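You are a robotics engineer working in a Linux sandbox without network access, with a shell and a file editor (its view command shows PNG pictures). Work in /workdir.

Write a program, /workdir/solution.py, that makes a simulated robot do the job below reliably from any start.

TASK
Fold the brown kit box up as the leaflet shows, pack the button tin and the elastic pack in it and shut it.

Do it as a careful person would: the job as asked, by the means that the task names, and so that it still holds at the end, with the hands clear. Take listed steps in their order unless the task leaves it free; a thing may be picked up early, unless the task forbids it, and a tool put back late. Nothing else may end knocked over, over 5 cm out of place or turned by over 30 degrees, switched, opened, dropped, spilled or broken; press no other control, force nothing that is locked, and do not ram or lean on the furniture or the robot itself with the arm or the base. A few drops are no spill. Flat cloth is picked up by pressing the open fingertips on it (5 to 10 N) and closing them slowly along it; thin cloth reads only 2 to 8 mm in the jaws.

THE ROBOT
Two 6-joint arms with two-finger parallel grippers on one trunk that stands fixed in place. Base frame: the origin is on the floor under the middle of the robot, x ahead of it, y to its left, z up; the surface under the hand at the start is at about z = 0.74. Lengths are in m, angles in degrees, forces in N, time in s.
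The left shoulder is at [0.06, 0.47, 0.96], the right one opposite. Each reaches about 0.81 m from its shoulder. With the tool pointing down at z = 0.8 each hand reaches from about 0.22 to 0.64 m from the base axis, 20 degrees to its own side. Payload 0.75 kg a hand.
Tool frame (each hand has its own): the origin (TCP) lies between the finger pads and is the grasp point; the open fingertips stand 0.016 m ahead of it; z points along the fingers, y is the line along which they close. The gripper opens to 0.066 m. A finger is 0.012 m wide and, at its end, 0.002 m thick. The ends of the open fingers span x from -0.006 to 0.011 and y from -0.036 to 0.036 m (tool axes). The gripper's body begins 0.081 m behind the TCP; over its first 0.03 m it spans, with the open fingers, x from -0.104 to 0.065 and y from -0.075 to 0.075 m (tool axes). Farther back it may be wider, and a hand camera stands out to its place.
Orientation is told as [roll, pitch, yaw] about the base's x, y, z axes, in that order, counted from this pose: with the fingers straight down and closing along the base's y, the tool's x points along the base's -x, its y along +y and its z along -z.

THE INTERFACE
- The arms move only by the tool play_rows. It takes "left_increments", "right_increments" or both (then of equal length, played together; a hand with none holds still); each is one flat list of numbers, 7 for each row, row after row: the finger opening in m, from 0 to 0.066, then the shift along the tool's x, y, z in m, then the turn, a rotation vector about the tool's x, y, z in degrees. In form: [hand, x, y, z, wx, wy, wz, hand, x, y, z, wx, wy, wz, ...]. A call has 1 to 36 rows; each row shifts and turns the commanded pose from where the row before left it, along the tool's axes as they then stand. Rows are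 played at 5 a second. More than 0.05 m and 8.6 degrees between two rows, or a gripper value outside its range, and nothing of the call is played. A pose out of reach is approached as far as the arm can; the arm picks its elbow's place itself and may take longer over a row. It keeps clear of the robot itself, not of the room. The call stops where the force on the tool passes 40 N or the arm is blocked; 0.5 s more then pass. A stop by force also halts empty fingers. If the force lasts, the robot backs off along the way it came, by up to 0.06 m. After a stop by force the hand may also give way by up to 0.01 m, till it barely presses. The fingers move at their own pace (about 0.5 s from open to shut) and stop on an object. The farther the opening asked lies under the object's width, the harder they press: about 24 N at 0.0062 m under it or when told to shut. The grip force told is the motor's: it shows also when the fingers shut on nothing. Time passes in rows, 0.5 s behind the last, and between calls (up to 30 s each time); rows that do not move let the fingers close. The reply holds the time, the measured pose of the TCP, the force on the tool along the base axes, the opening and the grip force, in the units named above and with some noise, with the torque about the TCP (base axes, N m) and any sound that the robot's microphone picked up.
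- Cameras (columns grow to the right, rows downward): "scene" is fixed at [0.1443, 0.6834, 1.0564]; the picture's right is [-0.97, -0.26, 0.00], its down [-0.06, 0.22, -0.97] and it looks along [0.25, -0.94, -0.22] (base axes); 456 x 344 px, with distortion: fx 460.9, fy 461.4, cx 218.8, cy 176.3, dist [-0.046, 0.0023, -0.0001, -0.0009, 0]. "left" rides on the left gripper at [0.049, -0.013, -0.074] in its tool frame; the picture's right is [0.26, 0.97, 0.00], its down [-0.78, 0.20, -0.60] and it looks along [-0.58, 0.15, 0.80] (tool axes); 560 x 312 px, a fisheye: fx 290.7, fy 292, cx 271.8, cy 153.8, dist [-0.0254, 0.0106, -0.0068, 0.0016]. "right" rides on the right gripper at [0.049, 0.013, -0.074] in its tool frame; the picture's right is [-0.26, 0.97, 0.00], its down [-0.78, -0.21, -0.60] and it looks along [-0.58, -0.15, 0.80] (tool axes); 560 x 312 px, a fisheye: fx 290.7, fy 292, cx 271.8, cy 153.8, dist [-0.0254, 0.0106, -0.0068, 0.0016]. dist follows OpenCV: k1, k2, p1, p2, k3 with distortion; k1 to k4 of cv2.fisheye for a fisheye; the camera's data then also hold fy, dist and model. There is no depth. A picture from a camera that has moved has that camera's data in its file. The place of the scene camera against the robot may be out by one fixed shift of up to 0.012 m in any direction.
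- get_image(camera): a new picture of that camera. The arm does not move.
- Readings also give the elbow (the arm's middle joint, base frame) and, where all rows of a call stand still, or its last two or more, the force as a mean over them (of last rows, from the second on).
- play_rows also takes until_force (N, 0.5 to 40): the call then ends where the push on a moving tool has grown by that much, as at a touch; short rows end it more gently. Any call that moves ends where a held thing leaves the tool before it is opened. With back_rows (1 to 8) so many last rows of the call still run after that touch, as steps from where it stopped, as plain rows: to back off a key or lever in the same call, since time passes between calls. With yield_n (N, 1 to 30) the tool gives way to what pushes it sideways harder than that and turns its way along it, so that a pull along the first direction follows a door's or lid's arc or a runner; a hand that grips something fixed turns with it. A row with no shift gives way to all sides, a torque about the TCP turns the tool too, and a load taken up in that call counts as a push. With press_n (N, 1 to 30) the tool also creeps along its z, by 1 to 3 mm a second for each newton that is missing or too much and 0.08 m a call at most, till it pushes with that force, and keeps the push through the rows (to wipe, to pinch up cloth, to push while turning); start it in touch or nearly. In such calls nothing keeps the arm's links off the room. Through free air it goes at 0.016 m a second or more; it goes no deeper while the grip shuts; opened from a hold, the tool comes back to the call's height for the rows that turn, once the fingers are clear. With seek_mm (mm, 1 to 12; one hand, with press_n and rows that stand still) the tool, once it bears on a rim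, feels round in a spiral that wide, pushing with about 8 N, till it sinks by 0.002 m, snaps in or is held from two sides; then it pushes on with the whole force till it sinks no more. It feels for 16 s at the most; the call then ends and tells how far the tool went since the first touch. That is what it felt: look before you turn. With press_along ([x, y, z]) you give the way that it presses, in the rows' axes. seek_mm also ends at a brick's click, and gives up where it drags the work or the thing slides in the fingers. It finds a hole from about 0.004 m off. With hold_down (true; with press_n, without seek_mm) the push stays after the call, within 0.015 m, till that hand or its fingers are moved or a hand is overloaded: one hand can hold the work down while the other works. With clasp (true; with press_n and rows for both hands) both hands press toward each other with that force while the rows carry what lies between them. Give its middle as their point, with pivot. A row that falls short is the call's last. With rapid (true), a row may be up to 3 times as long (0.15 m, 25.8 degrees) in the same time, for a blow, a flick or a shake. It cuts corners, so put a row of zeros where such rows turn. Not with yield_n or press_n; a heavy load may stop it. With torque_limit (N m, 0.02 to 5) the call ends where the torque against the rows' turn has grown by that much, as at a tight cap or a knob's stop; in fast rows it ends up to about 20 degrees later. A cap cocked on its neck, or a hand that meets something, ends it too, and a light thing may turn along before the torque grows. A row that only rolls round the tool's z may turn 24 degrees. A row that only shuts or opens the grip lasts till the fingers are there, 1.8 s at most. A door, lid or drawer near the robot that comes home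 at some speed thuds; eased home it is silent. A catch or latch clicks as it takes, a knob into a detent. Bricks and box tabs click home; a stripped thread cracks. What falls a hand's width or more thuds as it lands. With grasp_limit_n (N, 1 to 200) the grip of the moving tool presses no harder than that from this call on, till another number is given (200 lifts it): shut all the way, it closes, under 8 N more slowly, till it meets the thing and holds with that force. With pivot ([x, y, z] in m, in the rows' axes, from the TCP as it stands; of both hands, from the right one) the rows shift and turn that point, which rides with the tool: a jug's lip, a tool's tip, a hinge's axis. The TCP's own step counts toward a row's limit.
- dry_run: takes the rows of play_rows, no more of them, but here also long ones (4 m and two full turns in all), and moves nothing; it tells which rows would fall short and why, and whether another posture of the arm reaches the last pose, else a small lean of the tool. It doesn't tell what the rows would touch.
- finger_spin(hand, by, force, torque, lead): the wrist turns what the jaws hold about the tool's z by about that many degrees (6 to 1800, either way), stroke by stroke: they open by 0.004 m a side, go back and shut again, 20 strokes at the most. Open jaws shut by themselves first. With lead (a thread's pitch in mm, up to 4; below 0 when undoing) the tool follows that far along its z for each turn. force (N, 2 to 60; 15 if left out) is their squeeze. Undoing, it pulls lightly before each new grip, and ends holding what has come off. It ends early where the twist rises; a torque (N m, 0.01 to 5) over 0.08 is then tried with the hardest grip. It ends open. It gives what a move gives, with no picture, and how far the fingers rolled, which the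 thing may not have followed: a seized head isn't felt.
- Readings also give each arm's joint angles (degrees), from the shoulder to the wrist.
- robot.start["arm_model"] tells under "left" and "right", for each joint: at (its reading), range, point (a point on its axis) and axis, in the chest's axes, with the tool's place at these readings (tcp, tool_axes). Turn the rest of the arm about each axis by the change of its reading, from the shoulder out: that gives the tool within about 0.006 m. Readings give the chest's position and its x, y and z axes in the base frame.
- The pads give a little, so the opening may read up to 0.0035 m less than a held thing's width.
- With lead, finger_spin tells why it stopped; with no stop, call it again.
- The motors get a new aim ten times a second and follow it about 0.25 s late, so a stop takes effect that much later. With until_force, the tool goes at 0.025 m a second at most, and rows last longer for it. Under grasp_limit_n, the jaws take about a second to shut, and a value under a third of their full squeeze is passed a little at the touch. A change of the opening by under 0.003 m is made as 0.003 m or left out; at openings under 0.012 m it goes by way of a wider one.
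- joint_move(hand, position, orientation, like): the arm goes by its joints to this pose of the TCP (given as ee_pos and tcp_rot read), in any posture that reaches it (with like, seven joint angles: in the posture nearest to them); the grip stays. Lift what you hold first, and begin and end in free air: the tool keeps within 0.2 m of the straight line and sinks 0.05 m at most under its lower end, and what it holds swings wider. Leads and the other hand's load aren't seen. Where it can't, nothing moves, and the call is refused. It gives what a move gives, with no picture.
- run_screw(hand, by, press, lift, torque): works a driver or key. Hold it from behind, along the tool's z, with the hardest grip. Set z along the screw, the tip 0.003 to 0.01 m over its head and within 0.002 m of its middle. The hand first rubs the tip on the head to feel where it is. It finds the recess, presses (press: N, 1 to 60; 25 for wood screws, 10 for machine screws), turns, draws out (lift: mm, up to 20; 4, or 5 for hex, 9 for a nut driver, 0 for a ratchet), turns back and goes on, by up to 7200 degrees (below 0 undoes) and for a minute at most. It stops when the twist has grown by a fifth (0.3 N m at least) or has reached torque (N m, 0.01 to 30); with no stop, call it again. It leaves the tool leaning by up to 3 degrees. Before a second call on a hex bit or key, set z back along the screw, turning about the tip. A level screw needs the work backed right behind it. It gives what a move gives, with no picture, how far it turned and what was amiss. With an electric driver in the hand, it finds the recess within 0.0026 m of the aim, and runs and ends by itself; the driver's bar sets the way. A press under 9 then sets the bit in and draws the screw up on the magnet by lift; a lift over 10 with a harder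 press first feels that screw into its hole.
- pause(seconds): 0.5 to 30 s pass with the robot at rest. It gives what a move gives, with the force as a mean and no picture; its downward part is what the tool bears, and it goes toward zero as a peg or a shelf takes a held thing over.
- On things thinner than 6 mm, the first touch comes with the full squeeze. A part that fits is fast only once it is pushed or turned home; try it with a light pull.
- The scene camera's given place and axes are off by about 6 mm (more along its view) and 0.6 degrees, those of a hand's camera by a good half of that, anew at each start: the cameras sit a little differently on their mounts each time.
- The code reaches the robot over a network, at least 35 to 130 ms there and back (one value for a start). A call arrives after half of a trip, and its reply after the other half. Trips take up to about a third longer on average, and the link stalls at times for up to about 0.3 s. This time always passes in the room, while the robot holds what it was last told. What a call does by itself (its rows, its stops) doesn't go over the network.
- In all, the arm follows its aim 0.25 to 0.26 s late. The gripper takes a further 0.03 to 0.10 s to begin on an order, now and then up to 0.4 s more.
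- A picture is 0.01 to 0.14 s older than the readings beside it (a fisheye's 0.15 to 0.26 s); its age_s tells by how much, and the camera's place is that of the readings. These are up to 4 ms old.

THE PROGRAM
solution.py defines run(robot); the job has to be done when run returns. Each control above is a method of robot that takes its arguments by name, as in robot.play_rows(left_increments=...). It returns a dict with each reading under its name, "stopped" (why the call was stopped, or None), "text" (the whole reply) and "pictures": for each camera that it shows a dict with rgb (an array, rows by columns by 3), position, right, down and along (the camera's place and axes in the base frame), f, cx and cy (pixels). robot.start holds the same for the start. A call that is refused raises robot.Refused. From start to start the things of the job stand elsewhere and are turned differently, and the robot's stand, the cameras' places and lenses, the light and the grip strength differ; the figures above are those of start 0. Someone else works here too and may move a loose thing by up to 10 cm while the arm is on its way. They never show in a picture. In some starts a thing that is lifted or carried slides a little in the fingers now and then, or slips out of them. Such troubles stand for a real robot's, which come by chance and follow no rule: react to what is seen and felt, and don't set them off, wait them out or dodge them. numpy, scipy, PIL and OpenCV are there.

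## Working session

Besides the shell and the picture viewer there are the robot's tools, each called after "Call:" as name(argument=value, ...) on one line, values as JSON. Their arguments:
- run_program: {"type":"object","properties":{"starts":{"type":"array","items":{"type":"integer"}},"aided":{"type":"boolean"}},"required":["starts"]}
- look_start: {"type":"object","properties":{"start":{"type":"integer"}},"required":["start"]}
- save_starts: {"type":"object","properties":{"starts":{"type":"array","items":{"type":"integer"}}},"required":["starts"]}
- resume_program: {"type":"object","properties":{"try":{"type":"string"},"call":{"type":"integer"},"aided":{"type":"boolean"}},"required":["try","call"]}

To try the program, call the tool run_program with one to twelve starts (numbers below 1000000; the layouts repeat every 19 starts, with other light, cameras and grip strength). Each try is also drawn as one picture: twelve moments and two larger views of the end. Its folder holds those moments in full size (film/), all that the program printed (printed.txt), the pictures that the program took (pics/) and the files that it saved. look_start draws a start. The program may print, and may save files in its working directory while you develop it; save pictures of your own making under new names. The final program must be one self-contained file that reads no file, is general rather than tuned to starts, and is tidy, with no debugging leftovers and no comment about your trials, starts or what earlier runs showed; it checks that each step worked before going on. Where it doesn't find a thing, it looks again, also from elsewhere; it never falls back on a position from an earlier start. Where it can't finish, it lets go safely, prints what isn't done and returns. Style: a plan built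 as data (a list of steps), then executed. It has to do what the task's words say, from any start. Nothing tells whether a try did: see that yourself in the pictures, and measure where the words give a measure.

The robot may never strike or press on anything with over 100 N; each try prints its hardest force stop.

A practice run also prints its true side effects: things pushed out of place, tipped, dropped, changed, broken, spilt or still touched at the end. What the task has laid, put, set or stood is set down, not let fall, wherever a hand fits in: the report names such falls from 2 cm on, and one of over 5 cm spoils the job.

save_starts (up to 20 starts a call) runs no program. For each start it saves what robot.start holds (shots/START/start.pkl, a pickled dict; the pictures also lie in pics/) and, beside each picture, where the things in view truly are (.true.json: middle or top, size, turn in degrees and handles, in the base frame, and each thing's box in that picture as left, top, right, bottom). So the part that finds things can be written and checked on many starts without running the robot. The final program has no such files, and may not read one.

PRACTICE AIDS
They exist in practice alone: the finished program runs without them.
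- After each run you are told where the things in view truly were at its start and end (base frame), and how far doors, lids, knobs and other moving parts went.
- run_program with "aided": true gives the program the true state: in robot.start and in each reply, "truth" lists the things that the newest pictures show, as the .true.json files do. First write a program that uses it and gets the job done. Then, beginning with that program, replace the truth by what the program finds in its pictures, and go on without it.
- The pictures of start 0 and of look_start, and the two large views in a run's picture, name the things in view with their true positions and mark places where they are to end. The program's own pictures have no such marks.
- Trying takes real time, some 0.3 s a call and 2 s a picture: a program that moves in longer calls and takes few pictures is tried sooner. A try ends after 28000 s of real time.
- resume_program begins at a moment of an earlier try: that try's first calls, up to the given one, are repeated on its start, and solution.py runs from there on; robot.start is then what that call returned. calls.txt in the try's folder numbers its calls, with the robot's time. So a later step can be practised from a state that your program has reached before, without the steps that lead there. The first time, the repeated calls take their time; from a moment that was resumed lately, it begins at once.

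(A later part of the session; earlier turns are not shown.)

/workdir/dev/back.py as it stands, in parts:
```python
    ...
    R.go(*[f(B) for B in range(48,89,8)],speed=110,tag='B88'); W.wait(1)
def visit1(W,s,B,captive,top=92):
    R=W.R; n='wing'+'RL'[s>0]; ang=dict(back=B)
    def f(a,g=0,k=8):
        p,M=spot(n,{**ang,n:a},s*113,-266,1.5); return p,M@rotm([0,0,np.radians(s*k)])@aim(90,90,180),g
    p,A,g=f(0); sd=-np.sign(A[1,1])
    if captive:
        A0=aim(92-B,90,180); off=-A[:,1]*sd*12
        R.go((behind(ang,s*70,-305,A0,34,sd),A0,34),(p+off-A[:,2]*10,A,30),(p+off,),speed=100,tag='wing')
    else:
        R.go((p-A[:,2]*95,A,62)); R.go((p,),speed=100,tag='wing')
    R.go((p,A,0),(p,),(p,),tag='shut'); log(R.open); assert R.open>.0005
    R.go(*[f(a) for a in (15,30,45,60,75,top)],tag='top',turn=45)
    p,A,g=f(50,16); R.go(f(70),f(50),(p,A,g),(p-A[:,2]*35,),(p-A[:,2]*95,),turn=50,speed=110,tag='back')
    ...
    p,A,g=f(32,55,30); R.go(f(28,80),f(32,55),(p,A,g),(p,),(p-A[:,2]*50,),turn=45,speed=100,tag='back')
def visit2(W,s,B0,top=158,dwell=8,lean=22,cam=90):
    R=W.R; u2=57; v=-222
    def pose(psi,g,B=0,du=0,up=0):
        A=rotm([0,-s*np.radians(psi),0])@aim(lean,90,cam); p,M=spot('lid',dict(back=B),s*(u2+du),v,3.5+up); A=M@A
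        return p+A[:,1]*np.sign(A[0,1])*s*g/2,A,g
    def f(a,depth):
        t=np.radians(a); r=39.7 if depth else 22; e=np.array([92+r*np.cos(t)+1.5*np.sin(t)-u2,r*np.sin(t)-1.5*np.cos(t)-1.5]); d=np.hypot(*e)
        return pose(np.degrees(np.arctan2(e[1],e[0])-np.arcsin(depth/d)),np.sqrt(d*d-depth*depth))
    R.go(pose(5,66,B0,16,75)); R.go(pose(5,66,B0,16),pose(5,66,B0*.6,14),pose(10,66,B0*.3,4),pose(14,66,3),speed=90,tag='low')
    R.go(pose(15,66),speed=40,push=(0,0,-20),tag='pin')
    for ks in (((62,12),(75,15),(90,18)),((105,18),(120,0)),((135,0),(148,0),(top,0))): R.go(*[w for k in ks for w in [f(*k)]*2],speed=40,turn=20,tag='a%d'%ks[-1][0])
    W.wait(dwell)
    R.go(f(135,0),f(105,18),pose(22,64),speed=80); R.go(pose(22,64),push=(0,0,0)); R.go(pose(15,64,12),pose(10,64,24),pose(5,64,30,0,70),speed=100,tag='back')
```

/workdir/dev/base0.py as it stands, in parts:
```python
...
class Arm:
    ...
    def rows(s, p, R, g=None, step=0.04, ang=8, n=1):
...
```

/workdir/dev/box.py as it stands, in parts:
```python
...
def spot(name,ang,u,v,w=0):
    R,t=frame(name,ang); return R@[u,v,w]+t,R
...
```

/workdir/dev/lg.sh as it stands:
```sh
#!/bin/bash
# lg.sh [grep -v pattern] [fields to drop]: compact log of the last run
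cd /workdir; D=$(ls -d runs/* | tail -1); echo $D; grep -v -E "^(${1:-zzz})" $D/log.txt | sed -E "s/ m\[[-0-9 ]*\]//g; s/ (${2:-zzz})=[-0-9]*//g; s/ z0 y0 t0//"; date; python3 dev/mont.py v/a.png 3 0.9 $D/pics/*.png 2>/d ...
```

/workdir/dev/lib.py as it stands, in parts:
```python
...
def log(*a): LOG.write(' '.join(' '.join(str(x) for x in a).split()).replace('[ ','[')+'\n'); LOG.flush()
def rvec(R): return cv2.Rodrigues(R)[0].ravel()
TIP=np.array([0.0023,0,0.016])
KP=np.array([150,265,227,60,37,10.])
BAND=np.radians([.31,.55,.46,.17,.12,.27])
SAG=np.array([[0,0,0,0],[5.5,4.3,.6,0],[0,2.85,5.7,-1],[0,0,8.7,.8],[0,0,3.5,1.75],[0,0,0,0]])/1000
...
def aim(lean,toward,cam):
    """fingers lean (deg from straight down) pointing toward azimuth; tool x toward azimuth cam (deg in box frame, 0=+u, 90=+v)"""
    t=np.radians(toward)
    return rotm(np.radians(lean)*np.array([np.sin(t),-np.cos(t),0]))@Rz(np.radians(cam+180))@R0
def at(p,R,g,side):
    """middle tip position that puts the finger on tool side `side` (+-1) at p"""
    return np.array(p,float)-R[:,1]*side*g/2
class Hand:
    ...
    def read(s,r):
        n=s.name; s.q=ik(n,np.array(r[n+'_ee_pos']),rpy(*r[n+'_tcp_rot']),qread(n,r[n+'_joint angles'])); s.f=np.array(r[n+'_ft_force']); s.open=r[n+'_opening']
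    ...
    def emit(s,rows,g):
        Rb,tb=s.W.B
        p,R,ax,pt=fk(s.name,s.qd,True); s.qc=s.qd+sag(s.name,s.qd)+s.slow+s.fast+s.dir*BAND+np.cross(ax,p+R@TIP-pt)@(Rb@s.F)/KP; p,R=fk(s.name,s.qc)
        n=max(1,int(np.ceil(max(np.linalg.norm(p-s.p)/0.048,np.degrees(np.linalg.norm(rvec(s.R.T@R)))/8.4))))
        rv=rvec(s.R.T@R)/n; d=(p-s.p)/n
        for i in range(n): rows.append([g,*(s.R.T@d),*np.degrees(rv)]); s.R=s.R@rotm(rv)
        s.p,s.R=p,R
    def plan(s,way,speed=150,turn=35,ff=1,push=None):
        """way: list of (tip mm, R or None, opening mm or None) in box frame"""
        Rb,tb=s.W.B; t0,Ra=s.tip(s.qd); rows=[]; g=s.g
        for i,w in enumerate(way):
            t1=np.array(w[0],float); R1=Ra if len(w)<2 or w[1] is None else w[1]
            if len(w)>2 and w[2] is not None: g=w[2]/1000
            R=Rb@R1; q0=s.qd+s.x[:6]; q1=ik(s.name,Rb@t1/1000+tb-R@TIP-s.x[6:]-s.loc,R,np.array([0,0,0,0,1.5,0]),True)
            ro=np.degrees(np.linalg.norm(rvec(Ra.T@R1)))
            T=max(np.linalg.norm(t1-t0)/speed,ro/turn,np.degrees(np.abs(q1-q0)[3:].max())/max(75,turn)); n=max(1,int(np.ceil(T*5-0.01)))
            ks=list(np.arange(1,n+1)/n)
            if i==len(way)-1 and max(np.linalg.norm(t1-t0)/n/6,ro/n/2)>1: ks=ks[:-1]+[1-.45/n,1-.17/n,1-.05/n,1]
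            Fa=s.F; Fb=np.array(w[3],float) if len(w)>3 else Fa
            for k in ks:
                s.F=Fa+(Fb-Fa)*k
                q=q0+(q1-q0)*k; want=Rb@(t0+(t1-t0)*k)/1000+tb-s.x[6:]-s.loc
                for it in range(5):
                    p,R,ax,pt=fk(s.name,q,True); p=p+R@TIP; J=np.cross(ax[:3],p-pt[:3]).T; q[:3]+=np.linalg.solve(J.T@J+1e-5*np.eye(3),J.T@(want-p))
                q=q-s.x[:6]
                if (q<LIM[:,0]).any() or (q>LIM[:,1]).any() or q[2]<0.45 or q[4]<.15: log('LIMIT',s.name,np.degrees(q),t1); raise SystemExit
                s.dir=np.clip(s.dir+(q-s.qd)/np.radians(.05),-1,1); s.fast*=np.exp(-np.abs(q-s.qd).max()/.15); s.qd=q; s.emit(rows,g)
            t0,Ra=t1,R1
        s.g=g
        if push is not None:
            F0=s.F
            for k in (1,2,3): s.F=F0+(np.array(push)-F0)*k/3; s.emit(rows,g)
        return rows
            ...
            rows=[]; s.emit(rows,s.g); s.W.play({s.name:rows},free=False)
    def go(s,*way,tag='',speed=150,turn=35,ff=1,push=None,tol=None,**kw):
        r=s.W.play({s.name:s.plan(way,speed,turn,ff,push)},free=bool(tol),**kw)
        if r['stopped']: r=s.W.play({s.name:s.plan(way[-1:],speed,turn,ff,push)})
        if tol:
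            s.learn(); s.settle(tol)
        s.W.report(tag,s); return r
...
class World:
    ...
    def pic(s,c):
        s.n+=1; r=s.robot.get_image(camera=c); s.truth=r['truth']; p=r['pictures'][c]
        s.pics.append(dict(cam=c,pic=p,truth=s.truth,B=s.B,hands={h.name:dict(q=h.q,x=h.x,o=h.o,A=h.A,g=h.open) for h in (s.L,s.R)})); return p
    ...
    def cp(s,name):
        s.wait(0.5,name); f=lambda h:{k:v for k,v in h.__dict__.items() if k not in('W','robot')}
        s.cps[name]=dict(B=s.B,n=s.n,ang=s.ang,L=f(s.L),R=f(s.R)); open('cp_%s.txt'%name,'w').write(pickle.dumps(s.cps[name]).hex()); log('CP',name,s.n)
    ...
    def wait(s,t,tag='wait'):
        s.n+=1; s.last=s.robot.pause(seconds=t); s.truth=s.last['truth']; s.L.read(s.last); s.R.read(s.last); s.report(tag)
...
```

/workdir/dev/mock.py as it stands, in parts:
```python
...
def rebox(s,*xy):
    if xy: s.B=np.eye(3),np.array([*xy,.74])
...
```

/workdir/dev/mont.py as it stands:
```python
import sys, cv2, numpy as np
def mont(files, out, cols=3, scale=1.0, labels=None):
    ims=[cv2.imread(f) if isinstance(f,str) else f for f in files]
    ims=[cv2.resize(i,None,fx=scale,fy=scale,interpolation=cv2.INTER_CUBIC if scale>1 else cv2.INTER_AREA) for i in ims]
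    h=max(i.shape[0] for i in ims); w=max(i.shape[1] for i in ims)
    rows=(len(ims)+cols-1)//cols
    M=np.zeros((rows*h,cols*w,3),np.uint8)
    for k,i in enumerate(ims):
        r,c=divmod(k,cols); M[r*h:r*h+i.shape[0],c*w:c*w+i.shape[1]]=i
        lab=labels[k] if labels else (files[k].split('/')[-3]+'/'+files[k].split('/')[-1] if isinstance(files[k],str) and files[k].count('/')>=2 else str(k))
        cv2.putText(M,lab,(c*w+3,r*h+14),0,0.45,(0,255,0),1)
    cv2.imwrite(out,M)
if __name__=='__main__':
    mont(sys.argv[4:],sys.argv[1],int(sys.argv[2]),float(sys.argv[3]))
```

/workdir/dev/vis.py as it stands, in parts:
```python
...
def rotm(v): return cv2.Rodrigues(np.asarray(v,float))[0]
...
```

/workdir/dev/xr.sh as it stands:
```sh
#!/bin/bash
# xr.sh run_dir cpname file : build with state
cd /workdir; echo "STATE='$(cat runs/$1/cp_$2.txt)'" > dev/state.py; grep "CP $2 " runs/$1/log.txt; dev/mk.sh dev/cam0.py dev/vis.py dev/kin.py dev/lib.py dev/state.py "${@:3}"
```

```bash
cd /workdir; cat runs/062_start6/log.txt; tail -8 runs/061_start6/log.txt | cut -c1-250
```

```text
TEXT right joints allow a turn about the tool's z of: [110.0, -230.0]
wing r[-114 -89 179] e[-1 -2 -2] f[0 1 4] m[-7 7 9] box -2 -1 z0 y-1 t0 B=26 F=90 I=90 Lid=11 T=91 beL=100 beR=95 feL=90 feR=90 sL=89 sR=90
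shut r[-115 -99 181] e[-2 1 0] f[3 8 0] m[6 -13 -4] box -2 -1 z0 y-1 t0 B=26 F=90 I=90 Lid=11 T=91 beL=100 beR=95 feL=90 feR=90 sL=89 sR=90
0.0
shut r[-109 -100 169] e[-1 -1 -1] f[2 8 0] m[-8 1 -10] box -18 -5 z0 y-7 t0 B=27 F=90 Fl=1 I=90 Lid=-1 T=91 beL=100 beR=95 feR=90 sL=89 sR=90
0.0
a45 r[-104 -88 168] e[-1 -1 -2] f[-5 -6 -2] m[4 -2 16] box -18 -5 z0 y-7 t0 B=27 F=90 Fl=1 I=90 Lid=-1 T=91 beL=100 beR=95 feR=90 sL=89 sR=90
top r[-91 -83 169] e[-1 -1 -2] f[-4 -5 -2] m[8 -7 10] box -18 -5 z0 y-7 t0 B=27 F=90 I=90 Lid=-2 T=91 beL=100 beR=95 feR=90 sL=89 sR=90 wL=55
wait box -18 -5 z0 y-7 t0 B=27 F=90 I=90 Lid=-2 T=91 beL=100 beR=95 feR=90 sL=89 sR=90 wL=55
back r[-4 -83 228] e[-4 1 -1] f[-8 -5 -3] m[7 1 -11] box -18 -5 z0 y-6 t0 B=27 F=90 Fl=1 I=90 Lid=-2 T=91 beL=100 beR=95 feR=90 sL=89 sR=90 wL=55
v1 box -18 -5 z0 y-6 t0 B=27 F=90 Fl=1 I=90 Lid=-2 T=91 beL=100 beR=95 feR=90 sL=89 sR=90 wL=55
CP v1 337
058: pinch+drag down 28N (T>72) -> open -> press top 20-28N => "heard: click, click", T90 I89. cp 058_start6 front 269. Dwell at T=95 helps. Retry if no click.
BACK PLAN: L grips front wall, tilts 20deg; R fork (lean50,g60) under flap; L lowers+presses; R raises B 88; visit1 each wing (grip-roll 95deg, tool vertical k=18, r=16,w=170);
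 flap grip-crease to ~105 (low residual => holds lid shut); visit2 on table (P2 pins lid u=56, P1 r=24 to 158deg, hold 10s); pack; L presses wall top, R closes to 55; handover; R backstop; L tucks.
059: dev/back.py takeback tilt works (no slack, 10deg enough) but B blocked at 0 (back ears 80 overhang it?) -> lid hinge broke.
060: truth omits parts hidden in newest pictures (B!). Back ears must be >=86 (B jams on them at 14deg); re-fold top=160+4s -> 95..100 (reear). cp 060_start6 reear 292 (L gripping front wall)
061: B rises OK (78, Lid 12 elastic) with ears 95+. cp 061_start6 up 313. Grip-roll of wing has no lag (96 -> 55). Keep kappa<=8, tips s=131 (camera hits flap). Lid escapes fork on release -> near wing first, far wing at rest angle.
```

View /workdir/runs/062_start6/film.png

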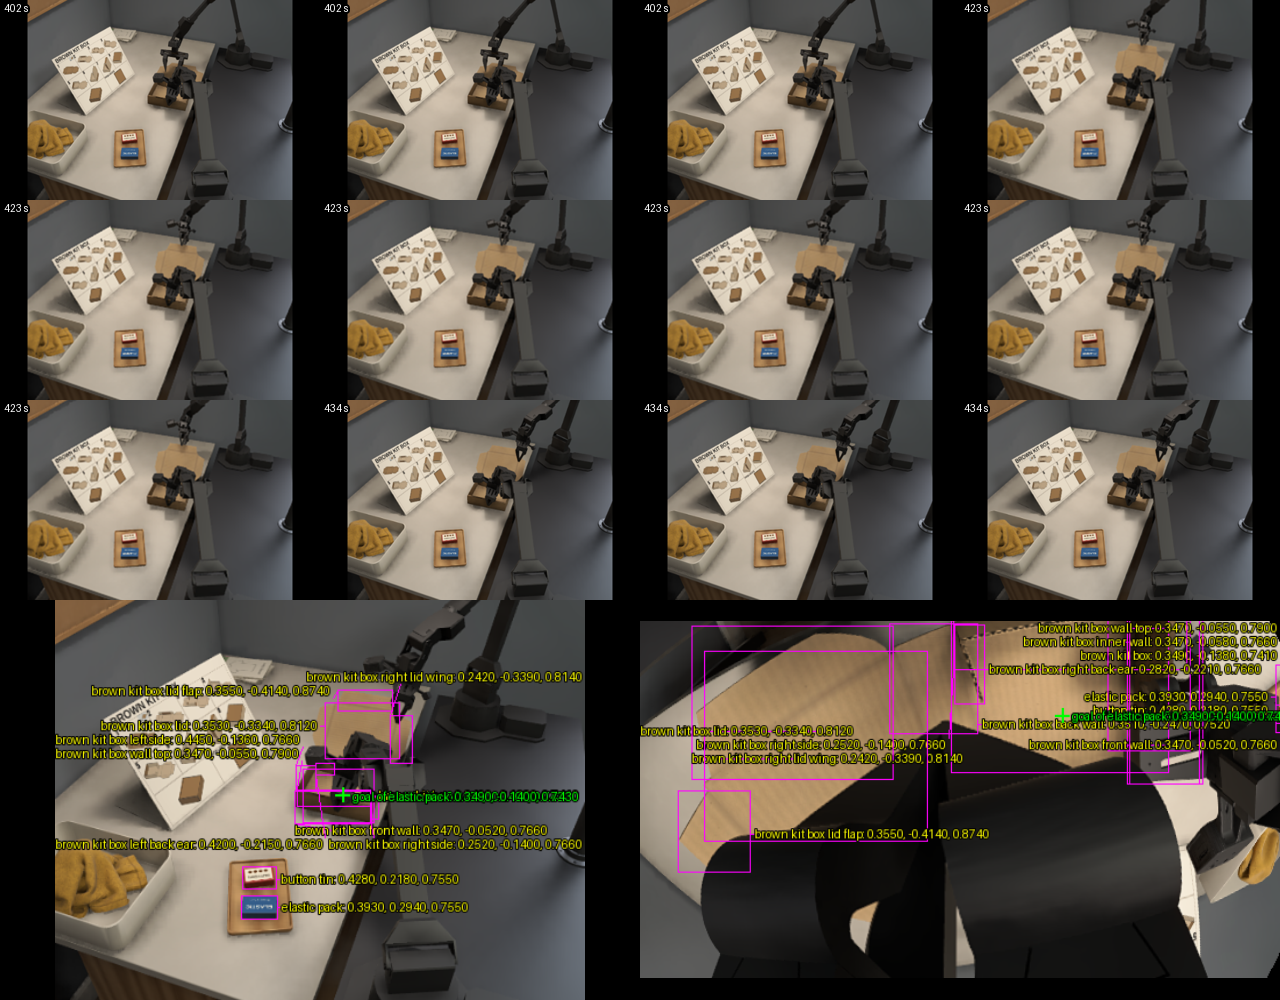

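```bash
cd /workdir; sed -E "s/ (F|I|T|feL|feR|sL|sR)=[-0-9]*//g" runs/061_start6/log.txt | cut -c1-200; cat dev/vis.py | sed -n 1,60p
```

```text
TEXT right joints allow a turn about the tool's z of: [230.0, -120.0]
ready r[-1 -400 118] e[-1 0 3] f[-5 5 2] m[-10 1 -21] box 0 0 z0 y0 t0 beL=100 beR=95 wL=1
TEXT left joints allow a turn about the tool's z of: [240.0, -100.0]
tilt l[-10 86 11] e[0 1 -2] f[6 -12 -1] m[24 22 -13] box 0 2 z14 y0 t9 B=-2 Lid=-1 beL=100 beR=95 wL=1
[[0.362, -0.453, 0.795]]
under r[-1 -302 32] e[-1 -1 1] f[1 -1 1] m[14 -3 1] box 0 2 z14 y0 t9 B=8 Lid=-1 beL=100 beR=95 wL=1
hold l[-8 86 11] e[2 2 -1] f[1 0 21] m[-29 3 4] box 2 2 z1 y1 t0 B=3 Lid=3 beL=100 beR=95 wL=1
B24 r[-3 -284 111] e[-3 0 0] f[7 -3 -5] m[-8 -6 -9] box 0 0 z2 y0 t1 B=14 Fl=2 Lid=12 beL=100 beR=95 wL=1
B40 r[-2 -251 166] e[-2 0 0] f[5 -2 -5] m[-16 -14 2] box 0 0 z3 y-1 t1 B=28 Fl=2 Lid=14 beL=100 beR=95 wL=1
B88 r[-2 -78 232] e[-2 -2 -2] f[-7 -7 -4] m[11 -6 8] box 0 0 z2 y-1 t1 B=77 Fl=2 Lid=12 beR=95 wL=1
wait box 0 0 z2 y-1 t1 B=78 Fl=2 Lid=11 beR=95 wL=1
up box 0 0 z2 y-1 t1 B=78 Fl=2 Lid=11 beR=95 wL=1
CP up 313
wing r[108 -88 180] e[0 -2 10] f[4 1 4] m[-10 11 -8] box 0 0 z1 y0 t0 B=81 Fl=1 Lid=7 beL=100 beR=95 wL=1
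shut r[108 -100 179] e[0 -2 9] f[12 5 6] m[-16 14 -2] box 0 0 z0 y0 t0 B=83 Fl=1 Lid=5 beL=100 beR=95 wL=1
0.0019
a45 r[103 -91 179] e[0 -4 8] f[11 5 9] m[-26 37 -27] box 0 0 z0 y0 t0 B=80 Fl=1 Lid=7 beL=100 beR=95 wL=44
top r[89 -85 179] e[-1 -2 8] f[7 6 8] m[-29 30 -35] box 0 0 z0 y0 t0 B=79 Fl=1 Lid=9 beL=100 beR=95 wL=96
wait box 0 0 z0 y0 t0 B=79 Fl=1 Lid=9 beL=100 beR=95 wL=96
back r[-2 -84 227] e[-2 0 -1] f[9 5 1] m[9 -4 9] box -18 -5 z0 y-7 t0 B=27 Fl=1 Lid=-1 beL=100 beR=95 wL=55
wing r[-108 -89 168] e[0 -2 -3] f[0 2 5] m[-12 5 -1] box -18 -5 z0 y-7 t0 B=27 Fl=1 Lid=-1 beL=100 beR=95
shut r[-109 -100 169] e[-1 -1 -1] f[2 8 0] m[-8 1 -10] box -18 -5 z0 y-7 t0 B=27 Fl=1 Lid=-1 beL=100 beR=95
0.0
a45 r[-104 -88 168] e[-1 -1 -2] f[-5 -6 -2] m[4 -2 16] box -18 -5 z0 y-7 t0 B=27 Fl=1 Lid=-1 beL=100 beR=95
top r[-91 -83 169] e[-1 -1 -2] f[-4 -5 -2] m[8 -7 10] box -18 -5 z0 y-7 t0 B=27 Lid=-2 beL=100 beR=95 wL=55
wait box -18 -5 z0 y-7 t0 B=27 Lid=-2 beL=100 beR=95 wL=55
back r[-4 -83 228] e[-4 1 -1] f[-8 -5 -3] m[7 1 -11] box -18 -5 z0 y-6 t0 B=27 Fl=1 Lid=-2 beL=100 beR=95 wL=55
v1 box -18 -5 z0 y-6 t0 B=27 Fl=1 Lid=-2 beL=100 beR=95 wL=55
CP v1 337
import numpy as np, cv2
from scipy.spatial.transform import Rotation as Rot
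from cam0 import *
TABLE=0.74; HALF=1.5
def rotm(v): return cv2.Rodrigues(np.asarray(v,float))[0]
def mirror(poly): return [(-u,v) for u,v in poly][::-1]
def sym(half): return half+mirror(half)
SIDE=[(96.5,-83.2),(145.5,-83.2),(145.5,83.2),(96.5,83.2)]
FEAR=[(100,83.2),(143.6,83.2),(143.6,122),(133.5,141.6),(100,141.6)]
BEAR=[(100,-83.2),(100,-139.2),(133,-139.2),(143.4,-120),(143.4,-83.2)]
WING=[(92,-141),(92,-290.7),(131.7,-277),(131.7,-186),(122,-166),(108.3,-149)]
# name: parent, point on hinge, axis, outline
PANELS={'base':(None,None,None,sym([(96.5,-86.6),(96.5,86.6)])),
 'front':('base',(0,86.6),(1,0),sym([(95,86.6),(95,135.7)])),
 'top':('front',(0,135.7),(1,0),sym([(93,135.7),(93,142.5)])),
 'inner':('top',(0,142.5),(1,0),sym([(92,142.5),(92,187.5),(72,187.5),(70,190.7),(40,190.7),(38,187.5)])),
 'back':('base',(0,-86.6),(-1,0),sym([(95,-135.4),(95,-86.6)])),
 'lid':('back',(0,-135.4),(-1,0),sym([(92,-298.1),(92,-135.4)])),
 'flap':('lid',(0,-298.1),(-1,0),sym([(76,-338),(88,-298.1)]))}
for s,t in ((1,'L'),(-1,'R')):
    m=(lambda p:p) if s>0 else mirror
    PANELS['side'+t]=('base',(96.5*s,0),(0,-s),m(SIDE))
    PANELS['fear'+t]=('side'+t,(0,83.2),(1,0),m(FEAR))
    PANELS['bear'+t]=('side'+t,(0,-83.2),(-1,0),m(BEAR))
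    PANELS['wing'+t]=('lid',(92*s,0),(0,-s),m(WING))
OUT=sym([(75.5,-338.4),(87,-299),(92,-298.1),(93,-290.5),(131.7,-277),(131.7,-186),(122,-166),(108.3,-149),(94,-141.5),(100,-139.2),(133,-139.2),(143.4,-120),(143.4,-83.2),(145.5,-83),(145.5,83),(143.6,83.2),(143.6,122),(133.5,141.6),(100,141.6),(94,142.5),(91.3,187.7),(72,187.7),(68,190.7),(39,190.7),(35,187.7)])
def samples(poly,step=5,minlen=9):
    P=[];N=[]
    for a,b in zip(poly,poly[1:]+poly[:1]):
        a=np.array(a,float);b=np.array(b,float);L=np.linalg.norm(b-a)
        if L<minlen: continue
        n=max(1,int(L/step)); t=(np.arange(n)+.5)/n
        P+=list(a+t[:,None]*(b-a)); N+=[np.array([b[1]-a[1],a[0]-b[0]])/L]*n
    return np.array(P),np.array(N)
def grab(im,uv):
    uv=uv.astype(np.float32); return cv2.remap(im,uv[...,0],uv[...,1],cv2.INTER_LINEAR,borderMode=cv2.BORDER_REPLICATE)
def fit_flat(c,Rcb,tcb,radii=(25,14,8,5,3,3),prior=(0.02,0.05),dbg=None,poly=None):
    """Rcb,tcb: box->camera. refine 6 dof"""
    rgb=cv2.GaussianBlur(c['rgb'].astype(np.float32),(0,0),0.7); H,W=rgb.shape[:2]
    P,N=samples(poly or OUT); P=np.c_[P,np.zeros(len(P))]/1000; N=np.c_[N,np.zeros(len(N))]; T=np.cross([0,0,1],N)
    x=np.zeros(6)
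    def pose(x): d=rotm(x[3:]); return d@Rcb, d@tcb+x[:3]
    def pr(x,X): R,t=pose(x); return proj_cam(c,X@R.T+t)
    g=np.mgrid[-90:90:10,-290:180:10].reshape(2,-1).T/1000; uv=pr(x,np.c_[g,np.zeros(len(g))])
    ok=(uv[:,0]>0)&(uv[:,0]<W)&(uv[:,1]>0)&(uv[:,1]<H)
    col=grab(rgb,uv[ok][None])[0]; col=col[(col[:,0]>60)&(col[:,0]>1.2*col[:,2])]
    al=np.median(col[:,2]/col[:,0]); lev=np.median(col[:,0])
    G=rgb[...,2]-al*rgb[...,0]; dark=cv2.dilate((rgb.max(2)<0.42*lev).astype(np.uint8),np.ones((1,1)))
    dark=cv2.dilate(cv2.morphologyEx(dark,cv2.MORPH_OPEN,np.ones((4,4))),np.ones((5,5))).astype(np.float32)
    for r in radii:
        R,t=pose(x); eye=-R.T@t
        X=P.copy(); X[:,2]=np.where(((eye-P)*N).sum(1)>0,0,0.003)
        uv=pr(x,X); tt=pr(x,X+0.001*T)-uv; tt/=np.linalg.norm(tt,axis=1,keepdims=True); n=np.c_[tt[:,1],-tt[:,0]]
        n*=np.sign(((pr(x,X+0.001*N)-uv)*n).sum(1))[:,None]
        o=np.arange(-r-1,r+1.01,0.5); S=uv[:,None]+o[None,:,None]*n[:,None]
        prof=(grab(G,S)+grab(G,S+tt[:,None])+grab(G,S-tt[:,None]))/3; bad=(grab(dark,S)>0)|(S[...,0]<2)|(S[...,0]>W-3)|(S[...,1]<2)|(S[...,1]>H-3)
        d=(prof[:,2:]-prof[:,:-2]); d[bad[:,1:-1]]=0; oo=o[1:-1]
        k=np.argmax(d*np.exp(-0.5*(oo/r)**2),1).clip(1,len(oo)-2); i=np.arange(len(k))
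        a,b,e=d[i,k-1],d[i,k],d[i,k+1]; off=oo[k]+0.25*np.clip((a-e)/np.minimum(a-2*b+e,-1e-6),-1,1)
        ok=(b>0.025*lev)&(a>0)&(e>0)&~bad[:,len(o)//2]
```

```bash
cd /workdir; python3 - <<'E'
s=open('dev/back.py').read()
a=s.index('def visit1'); b=s.index('def visit2')
s=s[:a]+'''def outer(B,u,v,w,a,g,s,k=0):
    """fork along the lid, its outer finger's tip at (u,v,w) of the lid, rolled by a about the wing's hinge"""
    p,M=spot('lid',dict(back=B),u,v,w); A=M@rotm([0,-s*np.radians(a),0])@rotm([0,0,np.radians(s*k)])@aim(90,90,180)
    return at(p,A,g,-np.sign((M.T@A)[2,1]*np.cos(np.radians(a))+(M.T@A)[0,1]*-s*np.sin(np.radians(a)))),A,g
def visit1(W,s,B=86,top=95):
    R=W.R; r=23; v=-266
    def f(a,g=0):
        t=np.radians(a); e=1.5*(g>0); return outer(B,s*(92+r*np.cos(t)+e*np.sin(t)),v,1.5+r*np.sin(t)-e*np.cos(t),a,g,s,8)
    R.go(outer(B,s*45,-280,0,0,55,s),outer(B,s*85,-268,0,0,40,s,4),f(0,22),speed=100,tag='wing')
    R.go(f(0),f(0),f(0),tag='shut'); log(R.open); assert R.open>.0005
    R.go(*[f(a) for a in (15,30,45,60,75,top)],tag='top',turn=45)
    R.go(f(72),f(52),f(52,25),f(52,50),outer(B,s*99,v,2,35,55,s,5),outer(B,s*86,v,0,12,55,s,2),outer(B,s*55,-275,0,0,55,s),turn=50,speed=100,tag='back')
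def flap(W,B0=48,top=108):
    R=W.R
    def f(B,a,g=0):
        p,M=spot('flap',dict(back=B,flap=a),0,-309,1.5); return p,M@aim(90,90,180),g
    R.go(outer(86,0,-309,0,0,55,1),outer(73,0,-309,0,0,40,1),outer(60,0,-309,0,0,25,1),outer(B0+4,0,-309,0,0,14,1),speed=100,tag='mid')
    R.go(f(B0,0),f(B0,0),f(B0,0),speed=100,tag='shut'); log(R.open); assert R.open>.0005
    R.go(*[f(B0+(24-B0)*k/6,top*k/6) for k in range(1,7)],tag='top',turn=40); W.wait(1)
    p,A,g=f(32,55,30); R.go(f(28,80),f(32,55),(p,A,g),(p,),(p-A[:,2]*50,),turn=45,speed=100,tag='back')
'''+s[b:]
open('dev/back.py','w').write(s)
E
cat > dev/e17.py <<'E'
def run(robot):
    W=World(robot); L,R=W.L,W.R; W.rebox()
    visit1(W,-1); W.rebox(); visit1(W,1); W.rebox(); W.cp('v1'); flap(W); W.pic('scene'); W.cp('fl')
    W.rebox(); visit2(W,1,38); W.pic('scene'); W.rebox(); visit2(W,-1,28); W.pic('scene'); W.cp('v2')
E
dev/xr.sh 061_start6 up dev/box.py dev/steps.py dev/back.py dev/e17.py; python3 dev/mock.py 1
```

```text
CP up 313
wing r q4>56 D<0.432 low263 2s q5<53; shut r q4>56 D<0.315 low262 1s q5<52; top r q4>57 D<0.381 low263 3s q5<144; back r q4>62 D<0.391 low269 3s q5<137; wing r q4>67 D<0.535 low257 3s q5<38; shut r q4>86 D<0.531 low256 1s q5<22; top r q4>78 D<0.536 low257 3s q5<62; back r q4>72 D<0.532 low266 3s q5<55; mid r q4>65 D<0.465 low210 3s q5<34; shut r q4>69 D<0.341 low188 1s q5<35; top r q4>57 D<0.368 low117 3s q5<52; back r q4>54 D<0.363 low138 3s q5<45; low r q4>27 D<0.480 low56 6s q5<122; pin r q4>27 D<0.353 low41 1s q5<45; a90 r q4>22 D<0.341 low26 2s q5<32; a120 r q4>23 D<0.296 low9 1s q5<46; a158 r q4>23 D<0.286 low7 1s q5<48; back r q4>22 D<0.441 low7 6s q5<117; low r q4>35 D<0.423 low56 5s q5<130; pin r q4>42 D<0.276 low41 1s q5<67; a90 r q4>46 D<0.324 low26 1s q5<75; a120 r q4>59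 D<0.363 low9 1s q5<81; a158 r q4>58 D<0.367 low7 1s q5<81; back r q4>45 D<0.367 low7 5s q5<130; mock ok
```

Call:
resume_program(try="061_start6", call=313, aided=true)

```text
start 6: the program crashed; ended at 447 s after 12 calls; force stops 0; side effects: kit box front is still touched; kit box inner is still touched; picture: runs/063_start6/film.png
truly, at the start (base frame, m): brown kit box middle [0.377, -0.12, 0.741], turned 161.0 degrees; button tin middle [0.428, 0.218, 0.755], turned 29.0 degrees; brown kit box inside top [0.377, -0.122, 0.743], turned 161.0 degrees; elastic pack middle [0.393, 0.294, 0.755], turned 20.0 degrees; notions tray middle [0.411, 0.256, 0.746], turned 25.0 degrees; brown kit box right side middle [0.262, -0.082, 0.741], turned to 0.0 degrees (shut 90.0, open 0.0); brown kit box front wall middle [0.412, -0.015, 0.741], turned to -0.0 degrees (shut 90.0, open 0.0); brown kit box right front ear middle [0.298, 0.025, 0.741], turned to -0.0 degrees (shut 90.0, open 0.0); brown kit box wall top middle [0.421, 0.011, 0.741], turned to -0.0 degrees (shut 90.0, open 0.0); brown kit box back wall middle [0.342, -0.226, 0.741], turned to -0.0 degrees (shut 90.0, open 0.0); brown kit box inner wall middle [0.43, 0.037, 0.741], turned to -0.0 degrees (shut 90.0, open 0.0); brown kit box right back ear middle [0.227, -0.187, 0.741], turned to 0.0 degrees (shut 90.0, open 0.0); brown kit box left side middle [0.492, -0.159, 0.741], turned to 0.0 degrees (shut 90.0, open 0.0); brown kit box left front ear middle [0.528, -0.052, 0.741], turned to -0.0 degrees (shut 90.0, open 0.0); brown kit box left back ear middle [0.457, -0.264, 0.741], turned to 0.0 degrees (shut 90.0, open 0.0); brown kit box lid middle [0.308, -0.326, 0.741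], turned to -0.0 degrees (shut 90.0, open 0.0)
truly, at the end (base frame, m): brown kit box middle [0.35, -0.137, 0.741], turned -178.0 degrees; button tin middle [0.428, 0.218, 0.755], turned 29.0 degrees; brown kit box inside top [0.35, -0.139, 0.743], turned -178.0 degrees; elastic pack middle [0.393, 0.294, 0.755], turned 20.0 degrees; brown kit box inner wall middle [0.347, -0.057, 0.766], turned to 89.7 degrees (shut 90.0, open 0.0); brown kit box front wall middle [0.347, -0.05, 0.766], turned to 90.1 degrees (shut 90.0, open 0.0); brown kit box wall top middle [0.347, -0.054, 0.79], turned to 90.9 degrees (shut 90.0, open 0.0); brown kit box right front ear middle [0.28, -0.056, 0.766], turned to 89.7 degrees (shut 90.0, open 0.0); brown kit box left front ear middle [0.414, -0.051, 0.766], turned to 89.7 degrees (shut 90.0, open 0.0); brown kit box right side middle [0.254, -0.141, 0.766], turned to 90.2 degrees (shut 90.0, open 0.0); brown kit box left side middle [0.447, -0.133, 0.766], turned to 89.4 degrees (shut 90.0, open 0.0); brown kit box right back ear middle [0.284, -0.22, 0.766], turned to 95.1 degrees (shut 90.0, open 0.0); brown kit box left lid wing middle [0.469, -0.34, 0.799], turned to 0.8 degrees (shut 90.0, open 0.0); brown kit box left back ear middle [0.423, -0.213, 0.766], turned to 100.1 degrees (shut 90.0, open 0.0); brown kit box back wall middle [0.354, -0.246, 0.753], turned to 26.5 degrees (shut 90.0, open 0.0); brown kit box lid middle [0.358, -0.341, 0.798], turned to -1.6 degrees (shut 90.0, open 0.0)
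truly, parts that move: brown kit box right side turns from 90 (shut) to 0 (open) degrees: 0 at the start, 0 to 90.2 on the way, 90.2 at the end; brown kit box front wall turns from 90 (shut) to 0 (open) degrees: -0 at the start, -0 to 90.4 on the way, 90.1 at the end; brown kit box right front ear turns from 90 (shut) to 0 (open) degrees: -0 at the start, -0 to 89.8 on the way, 89.7 at the end; brown kit box wall top turns from 90 (shut) to 0 (open) degrees: -0 at the start, -0 to 90.9 on the way, 90.9 at the end; brown kit box back wall turns from 90 (shut) to 0 (open) degrees: -0 at the start, -0 to 80.9 on the way, 26.5 at the end; brown kit box inner wall turns from 90 (shut) to 0 (open) degrees: -0 at the start, -0 to 89.8 on the way, 89.7 at the end; brown kit box right back ear turns from 90 (shut) to 0 (open) degrees: 0 at the start, 0 to 95.1 on the way, 95.1 at the end; brown kit box left side turns from 90 (shut) to 0 (open) degrees: 0 at the start, 0 to 89.4 on the way, 89.4 at the end
Traceback (most recent call last):
  File "solution.py", line 505, in run
    visit1(W,-1); W.rebox(); visit1(W,1); W.rebox(); W.cp('v1'); flap(W); W.pic('scene'); W.cp('fl')
                             ~~~~~~^^^^^
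  File "solution.py", line 479, in visit1
    R.go(f(0),f(0),f(0),tag='shut'); log(R.open); assert R.open>.0005
                                                         ^^^^^^^^^^^^
AssertionError
```

```bash
cd /workdir; dev/lg.sh 'TEXT .*joints' '(F|I|T|feL|feR|sL|sR|beL|beR)'
```

```text
runs/063_start6
wing r[-115 -92 180] e[0 -2 -1] f[6 5 0] box -1 0 z1 y0 t0 B=80 Fl=1 Lid=6
shut r[-116 -101 180] e[-1 -2 -1] f[4 7 1] box -1 0 z1 y0 t0 B=81 Fl=1 Lid=6
0.0019
top r[-92 -79 180] e[-2 -2 -2] f[-6 -6 -1] box -1 0 B=81 Fl=-1 Lid=6 wR=94
back r[-58 -74 189] e[-3 0 -2] f[-7 -6 -2] box -1 0 B=26 Fl=-1 Lid=-2 wR=47
wing r[112 -89 183] e[-3 1 2] f[-12 -6 -2] box 0 0 B=26 Fl=-1 Lid=-2 wL=1
shut r[114 -99 180] e[-1 0 -1] f[13 7 0] box 0 0 B=26 Fl=-1 Lid=-2 wL=1
0.0
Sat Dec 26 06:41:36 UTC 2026
```

```bash
cd /workdir; python3 - <<'E'
s=open('dev/lib.py').read()
s=s.replace("def plan(s,way,speed=150,turn=35,ff=1,push=None):","def plan(s,way,speed=150,turn=35,ramp=0,push=None):")
s=s.replace("            if len(w)>2 and w[2] is not None: g=w[2]/1000\n","            ga=g\n            if len(w)>2 and w[2] is not None: g=w[2]/1000\n")
s=s.replace("/max(75,turn)); n=","/max(75,turn),abs(g-ga)*1000/ramp if ramp else 0); n=")
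s=s.replace("s.qd=q; s.emit(rows,g)","s.qd=q; s.emit(rows,ga+(g-ga)*k if ramp else g)")
s=s.replace("        s.g=g\n        if push","""        if ramp:
            gs=[s.g]+[r[0] for r in rows[:-1]]; now=s.g
            for r,x in zip(rows,gs):
                if abs(x-now)>=.0031: now=x
                r[0]=now
            s.emit(rows,g)
        s.g=g
        if push""")
s=s.replace("def go(s,*way,tag='',speed=150,turn=35,ff=1,push=None","def go(s,*way,tag='',speed=150,turn=35,ramp=0,push=None").replace("turn,ff,push","turn,ramp,push")
open('dev/lib.py','w').write(s)
s=open('dev/back.py').read()
s=s.replace("""    R.go(f(72),f(52),f(52,25),f(52,50),outer(B,s*99,v,2,35,55,s,5),outer(B,s*86,v,0,12,55,s,2),outer(B,s*55,-275,0,0,55,s),turn=50,speed=100,tag='back')""",
"""    R.go(f(72),f(52),turn=50,tag='rest')
    R.go(f(52,8),outer(B,s*100,v,9,40,28,s,6),outer(B,s*92,v,2,22,45,s,4),outer(B,s*80,v,0,5,55,s,2),outer(B,s*55,-275,0,0,55,s),turn=50,speed=100,ramp=35,tag='back')""")
s=s.replace("f(0,22),speed=100,tag='wing')","f(0,22),speed=100,ramp=60,tag='wing')").replace("outer(B0+4,0,-309,0,0,14,1),speed=100,","outer(B0+4,0,-309,0,0,14,1),speed=100,ramp=60,")
s=s.replace("R.go(f(0),f(0),f(0),tag='shut')","R.go(f(0,10),f(0),f(0),f(0),ramp=60,tag='shut')")
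open('dev/back.py','w').write(s)
E
dev/xr.sh 061_start6 up dev/box.py dev/steps.py dev/back.py dev/e17.py; python3 dev/mock.py | tail -c 20
```

```text
CP up 313
 5s q5<130; mock ok
```

Call:
resume_program(try="061_start6", call=313, aided=true)

```text
start 6: the program crashed; ended at 451 s after 14 calls; force stops 0; side effects: kit box front is still touched; kit box inner is still touched; picture: runs/064_start6/film.png
truly, at the start (base frame, m): brown kit box middle [0.377, -0.12, 0.741], turned 161.0 degrees; button tin middle [0.428, 0.218, 0.755], turned 29.0 degrees; brown kit box inside top [0.377, -0.122, 0.743], turned 161.0 degrees; elastic pack middle [0.393, 0.294, 0.755], turned 20.0 degrees; notions tray middle [0.411, 0.256, 0.746], turned 25.0 degrees; brown kit box right side middle [0.262, -0.082, 0.741], turned to 0.0 degrees (shut 90.0, open 0.0); brown kit box front wall middle [0.412, -0.015, 0.741], turned to -0.0 degrees (shut 90.0, open 0.0); brown kit box right front ear middle [0.298, 0.025, 0.741], turned to -0.0 degrees (shut 90.0, open 0.0); brown kit box wall top middle [0.421, 0.011, 0.741], turned to -0.0 degrees (shut 90.0, open 0.0); brown kit box back wall middle [0.342, -0.226, 0.741], turned to -0.0 degrees (shut 90.0, open 0.0); brown kit box inner wall middle [0.43, 0.037, 0.741], turned to -0.0 degrees (shut 90.0, open 0.0); brown kit box right back ear middle [0.227, -0.187, 0.741], turned to 0.0 degrees (shut 90.0, open 0.0); brown kit box left side middle [0.492, -0.159, 0.741], turned to 0.0 degrees (shut 90.0, open 0.0); brown kit box left front ear middle [0.528, -0.052, 0.741], turned to -0.0 degrees (shut 90.0, open 0.0); brown kit box left back ear middle [0.457, -0.264, 0.741], turned to 0.0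 degrees (shut 90.0, open 0.0); brown kit box lid middle [0.308, -0.326, 0.741], turned to -0.0 degrees (shut 90.0, open 0.0)
truly, at the end (base frame, m): brown kit box middle [0.378, -0.126, 0.741], turned -169.0 degrees; button tin middle [0.428, 0.218, 0.755], turned 29.0 degrees; brown kit box inside top [0.378, -0.128, 0.743], turned -169.0 degrees; elastic pack middle [0.393, 0.294, 0.755], turned 20.0 degrees; brown kit box inner wall middle [0.362, -0.048, 0.766], turned to 89.7 degrees (shut 90.0, open 0.0); brown kit box front wall middle [0.361, -0.041, 0.766], turned to 90.0 degrees (shut 90.0, open 0.0); brown kit box wall top middle [0.361, -0.045, 0.79], turned to 90.9 degrees (shut 90.0, open 0.0); brown kit box right front ear middle [0.295, -0.058, 0.766], turned to 89.6 degrees (shut 90.0, open 0.0); brown kit box left front ear middle [0.427, -0.031, 0.766], turned to 89.6 degrees (shut 90.0, open 0.0); brown kit box right side middle [0.283, -0.145, 0.766], turned to 90.2 degrees (shut 90.0, open 0.0); brown kit box left side middle [0.472, -0.107, 0.766], turned to 89.4 degrees (shut 90.0, open 0.0); brown kit box right back ear middle [0.326, -0.219, 0.766], turned to 95.0 degrees (shut 90.0, open 0.0); brown kit box left lid wing middle [0.527, -0.308, 0.8], turned to 0.8 degrees (shut 90.0, open 0.0); brown kit box left back ear middle [0.461, -0.19, 0.766], turned to 99.9 degrees (shut 90.0, open 0.0); brown kit box back wall middle [0.399, -0.233, 0.753], turned to 27.0 degrees (shut 90.0, open 0.0); brown kit box lid middle [0.418, -0.327, 0.799], turned to -1.8 degrees (shut 90.0, open 0.0)
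truly, parts that move: brown kit box right side turns from 90 (shut) to 0 (open) degrees: 0 at the start, 0 to 90.2 on the way, 90.2 at the end; brown kit box front wall turns from 90 (shut) to 0 (open) degrees: -0 at the start, -0 to 90.4 on the way, 90 at the end; brown kit box right front ear turns from 90 (shut) to 0 (open) degrees: -0 at the start, -0 to 89.8 on the way, 89.6 at the end; brown kit box wall top turns from 90 (shut) to 0 (open) degrees: -0 at the start, -0 to 90.9 on the way, 90.9 at the end; brown kit box back wall turns from 90 (shut) to 0 (open) degrees: -0 at the start, -0 to 79.9 on the way, 27 at the end; brown kit box inner wall turns from 90 (shut) to 0 (open) degrees: -0 at the start, -0 to 89.8 on the way, 89.7 at the end; brown kit box right back ear turns from 90 (shut) to 0 (open) degrees: 0 at the start, 0 to 95.1 on the way, 95 at the end; brown kit box left side turns from 90 (shut) to 0 (open) degrees: 0 at the start, 0 to 89.4 on the way, 89.4 at the end
Traceback (most recent call last):
  File "solution.py", line 513, in run
    visit1(W,-1); W.rebox(); visit1(W,1); W.rebox(); W.cp('v1'); flap(W); W.pic('scene'); W.cp('fl')
                             ~~~~~~^^^^^
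  File "solution.py", line 486, in visit1
    R.go(f(0,10),f(0),f(0),f(0),ramp=60,tag='shut'); log(R.open); assert R.open>.0005
                                                                         ^^^^^^^^^^^^
AssertionError
```

```bash
cd /workdir; dev/lg.sh 'TEXT .*joints' '(F|I|T|feL|feR|sL|sR|beL|beR)'
```

```text
runs/064_start6
wing r[-115 -92 180] e[0 -2 -1] f[7 4 0] box 0 0 z1 y0 t0 B=80 Fl=1 Lid=7
shut r[-116 -101 179] e[-1 -2 -1] f[3 5 1] box 0 0 z1 y0 t0 B=80 Fl=1 Lid=7 wR=1
0.0019
top r[-91 -79 180] e[-1 -2 -3] f[-3 -4 0] box -1 0 z1 y0 t0 B=80 Fl=1 Lid=7 wR=94
rest r[-107 -83 180] e[-1 -2 -2] f[4 5 0] box -1 0 z1 y0 t0 B=80 Fl=1 Lid=7 wR=53
back r[-67 -72 187] e[-12 2 -5] f[-14 -6 -3] box 18 4 z3 y10 t2 B=73 Fl=1 Lid=8 wR=97
wing r[113 -89 184] e[-2 0 3] f[-13 -6 -2] box 10 4 z0 y-1 t0 B=27 Fl=-1 Lid=-2 wL=1
shut r[113 -100 179] e[-2 -1 -1] f[17 10 2] box 10 4 z0 y-1 t0 B=27 Fl=-1 Lid=-2 wL=1
0.0
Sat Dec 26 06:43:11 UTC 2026
```

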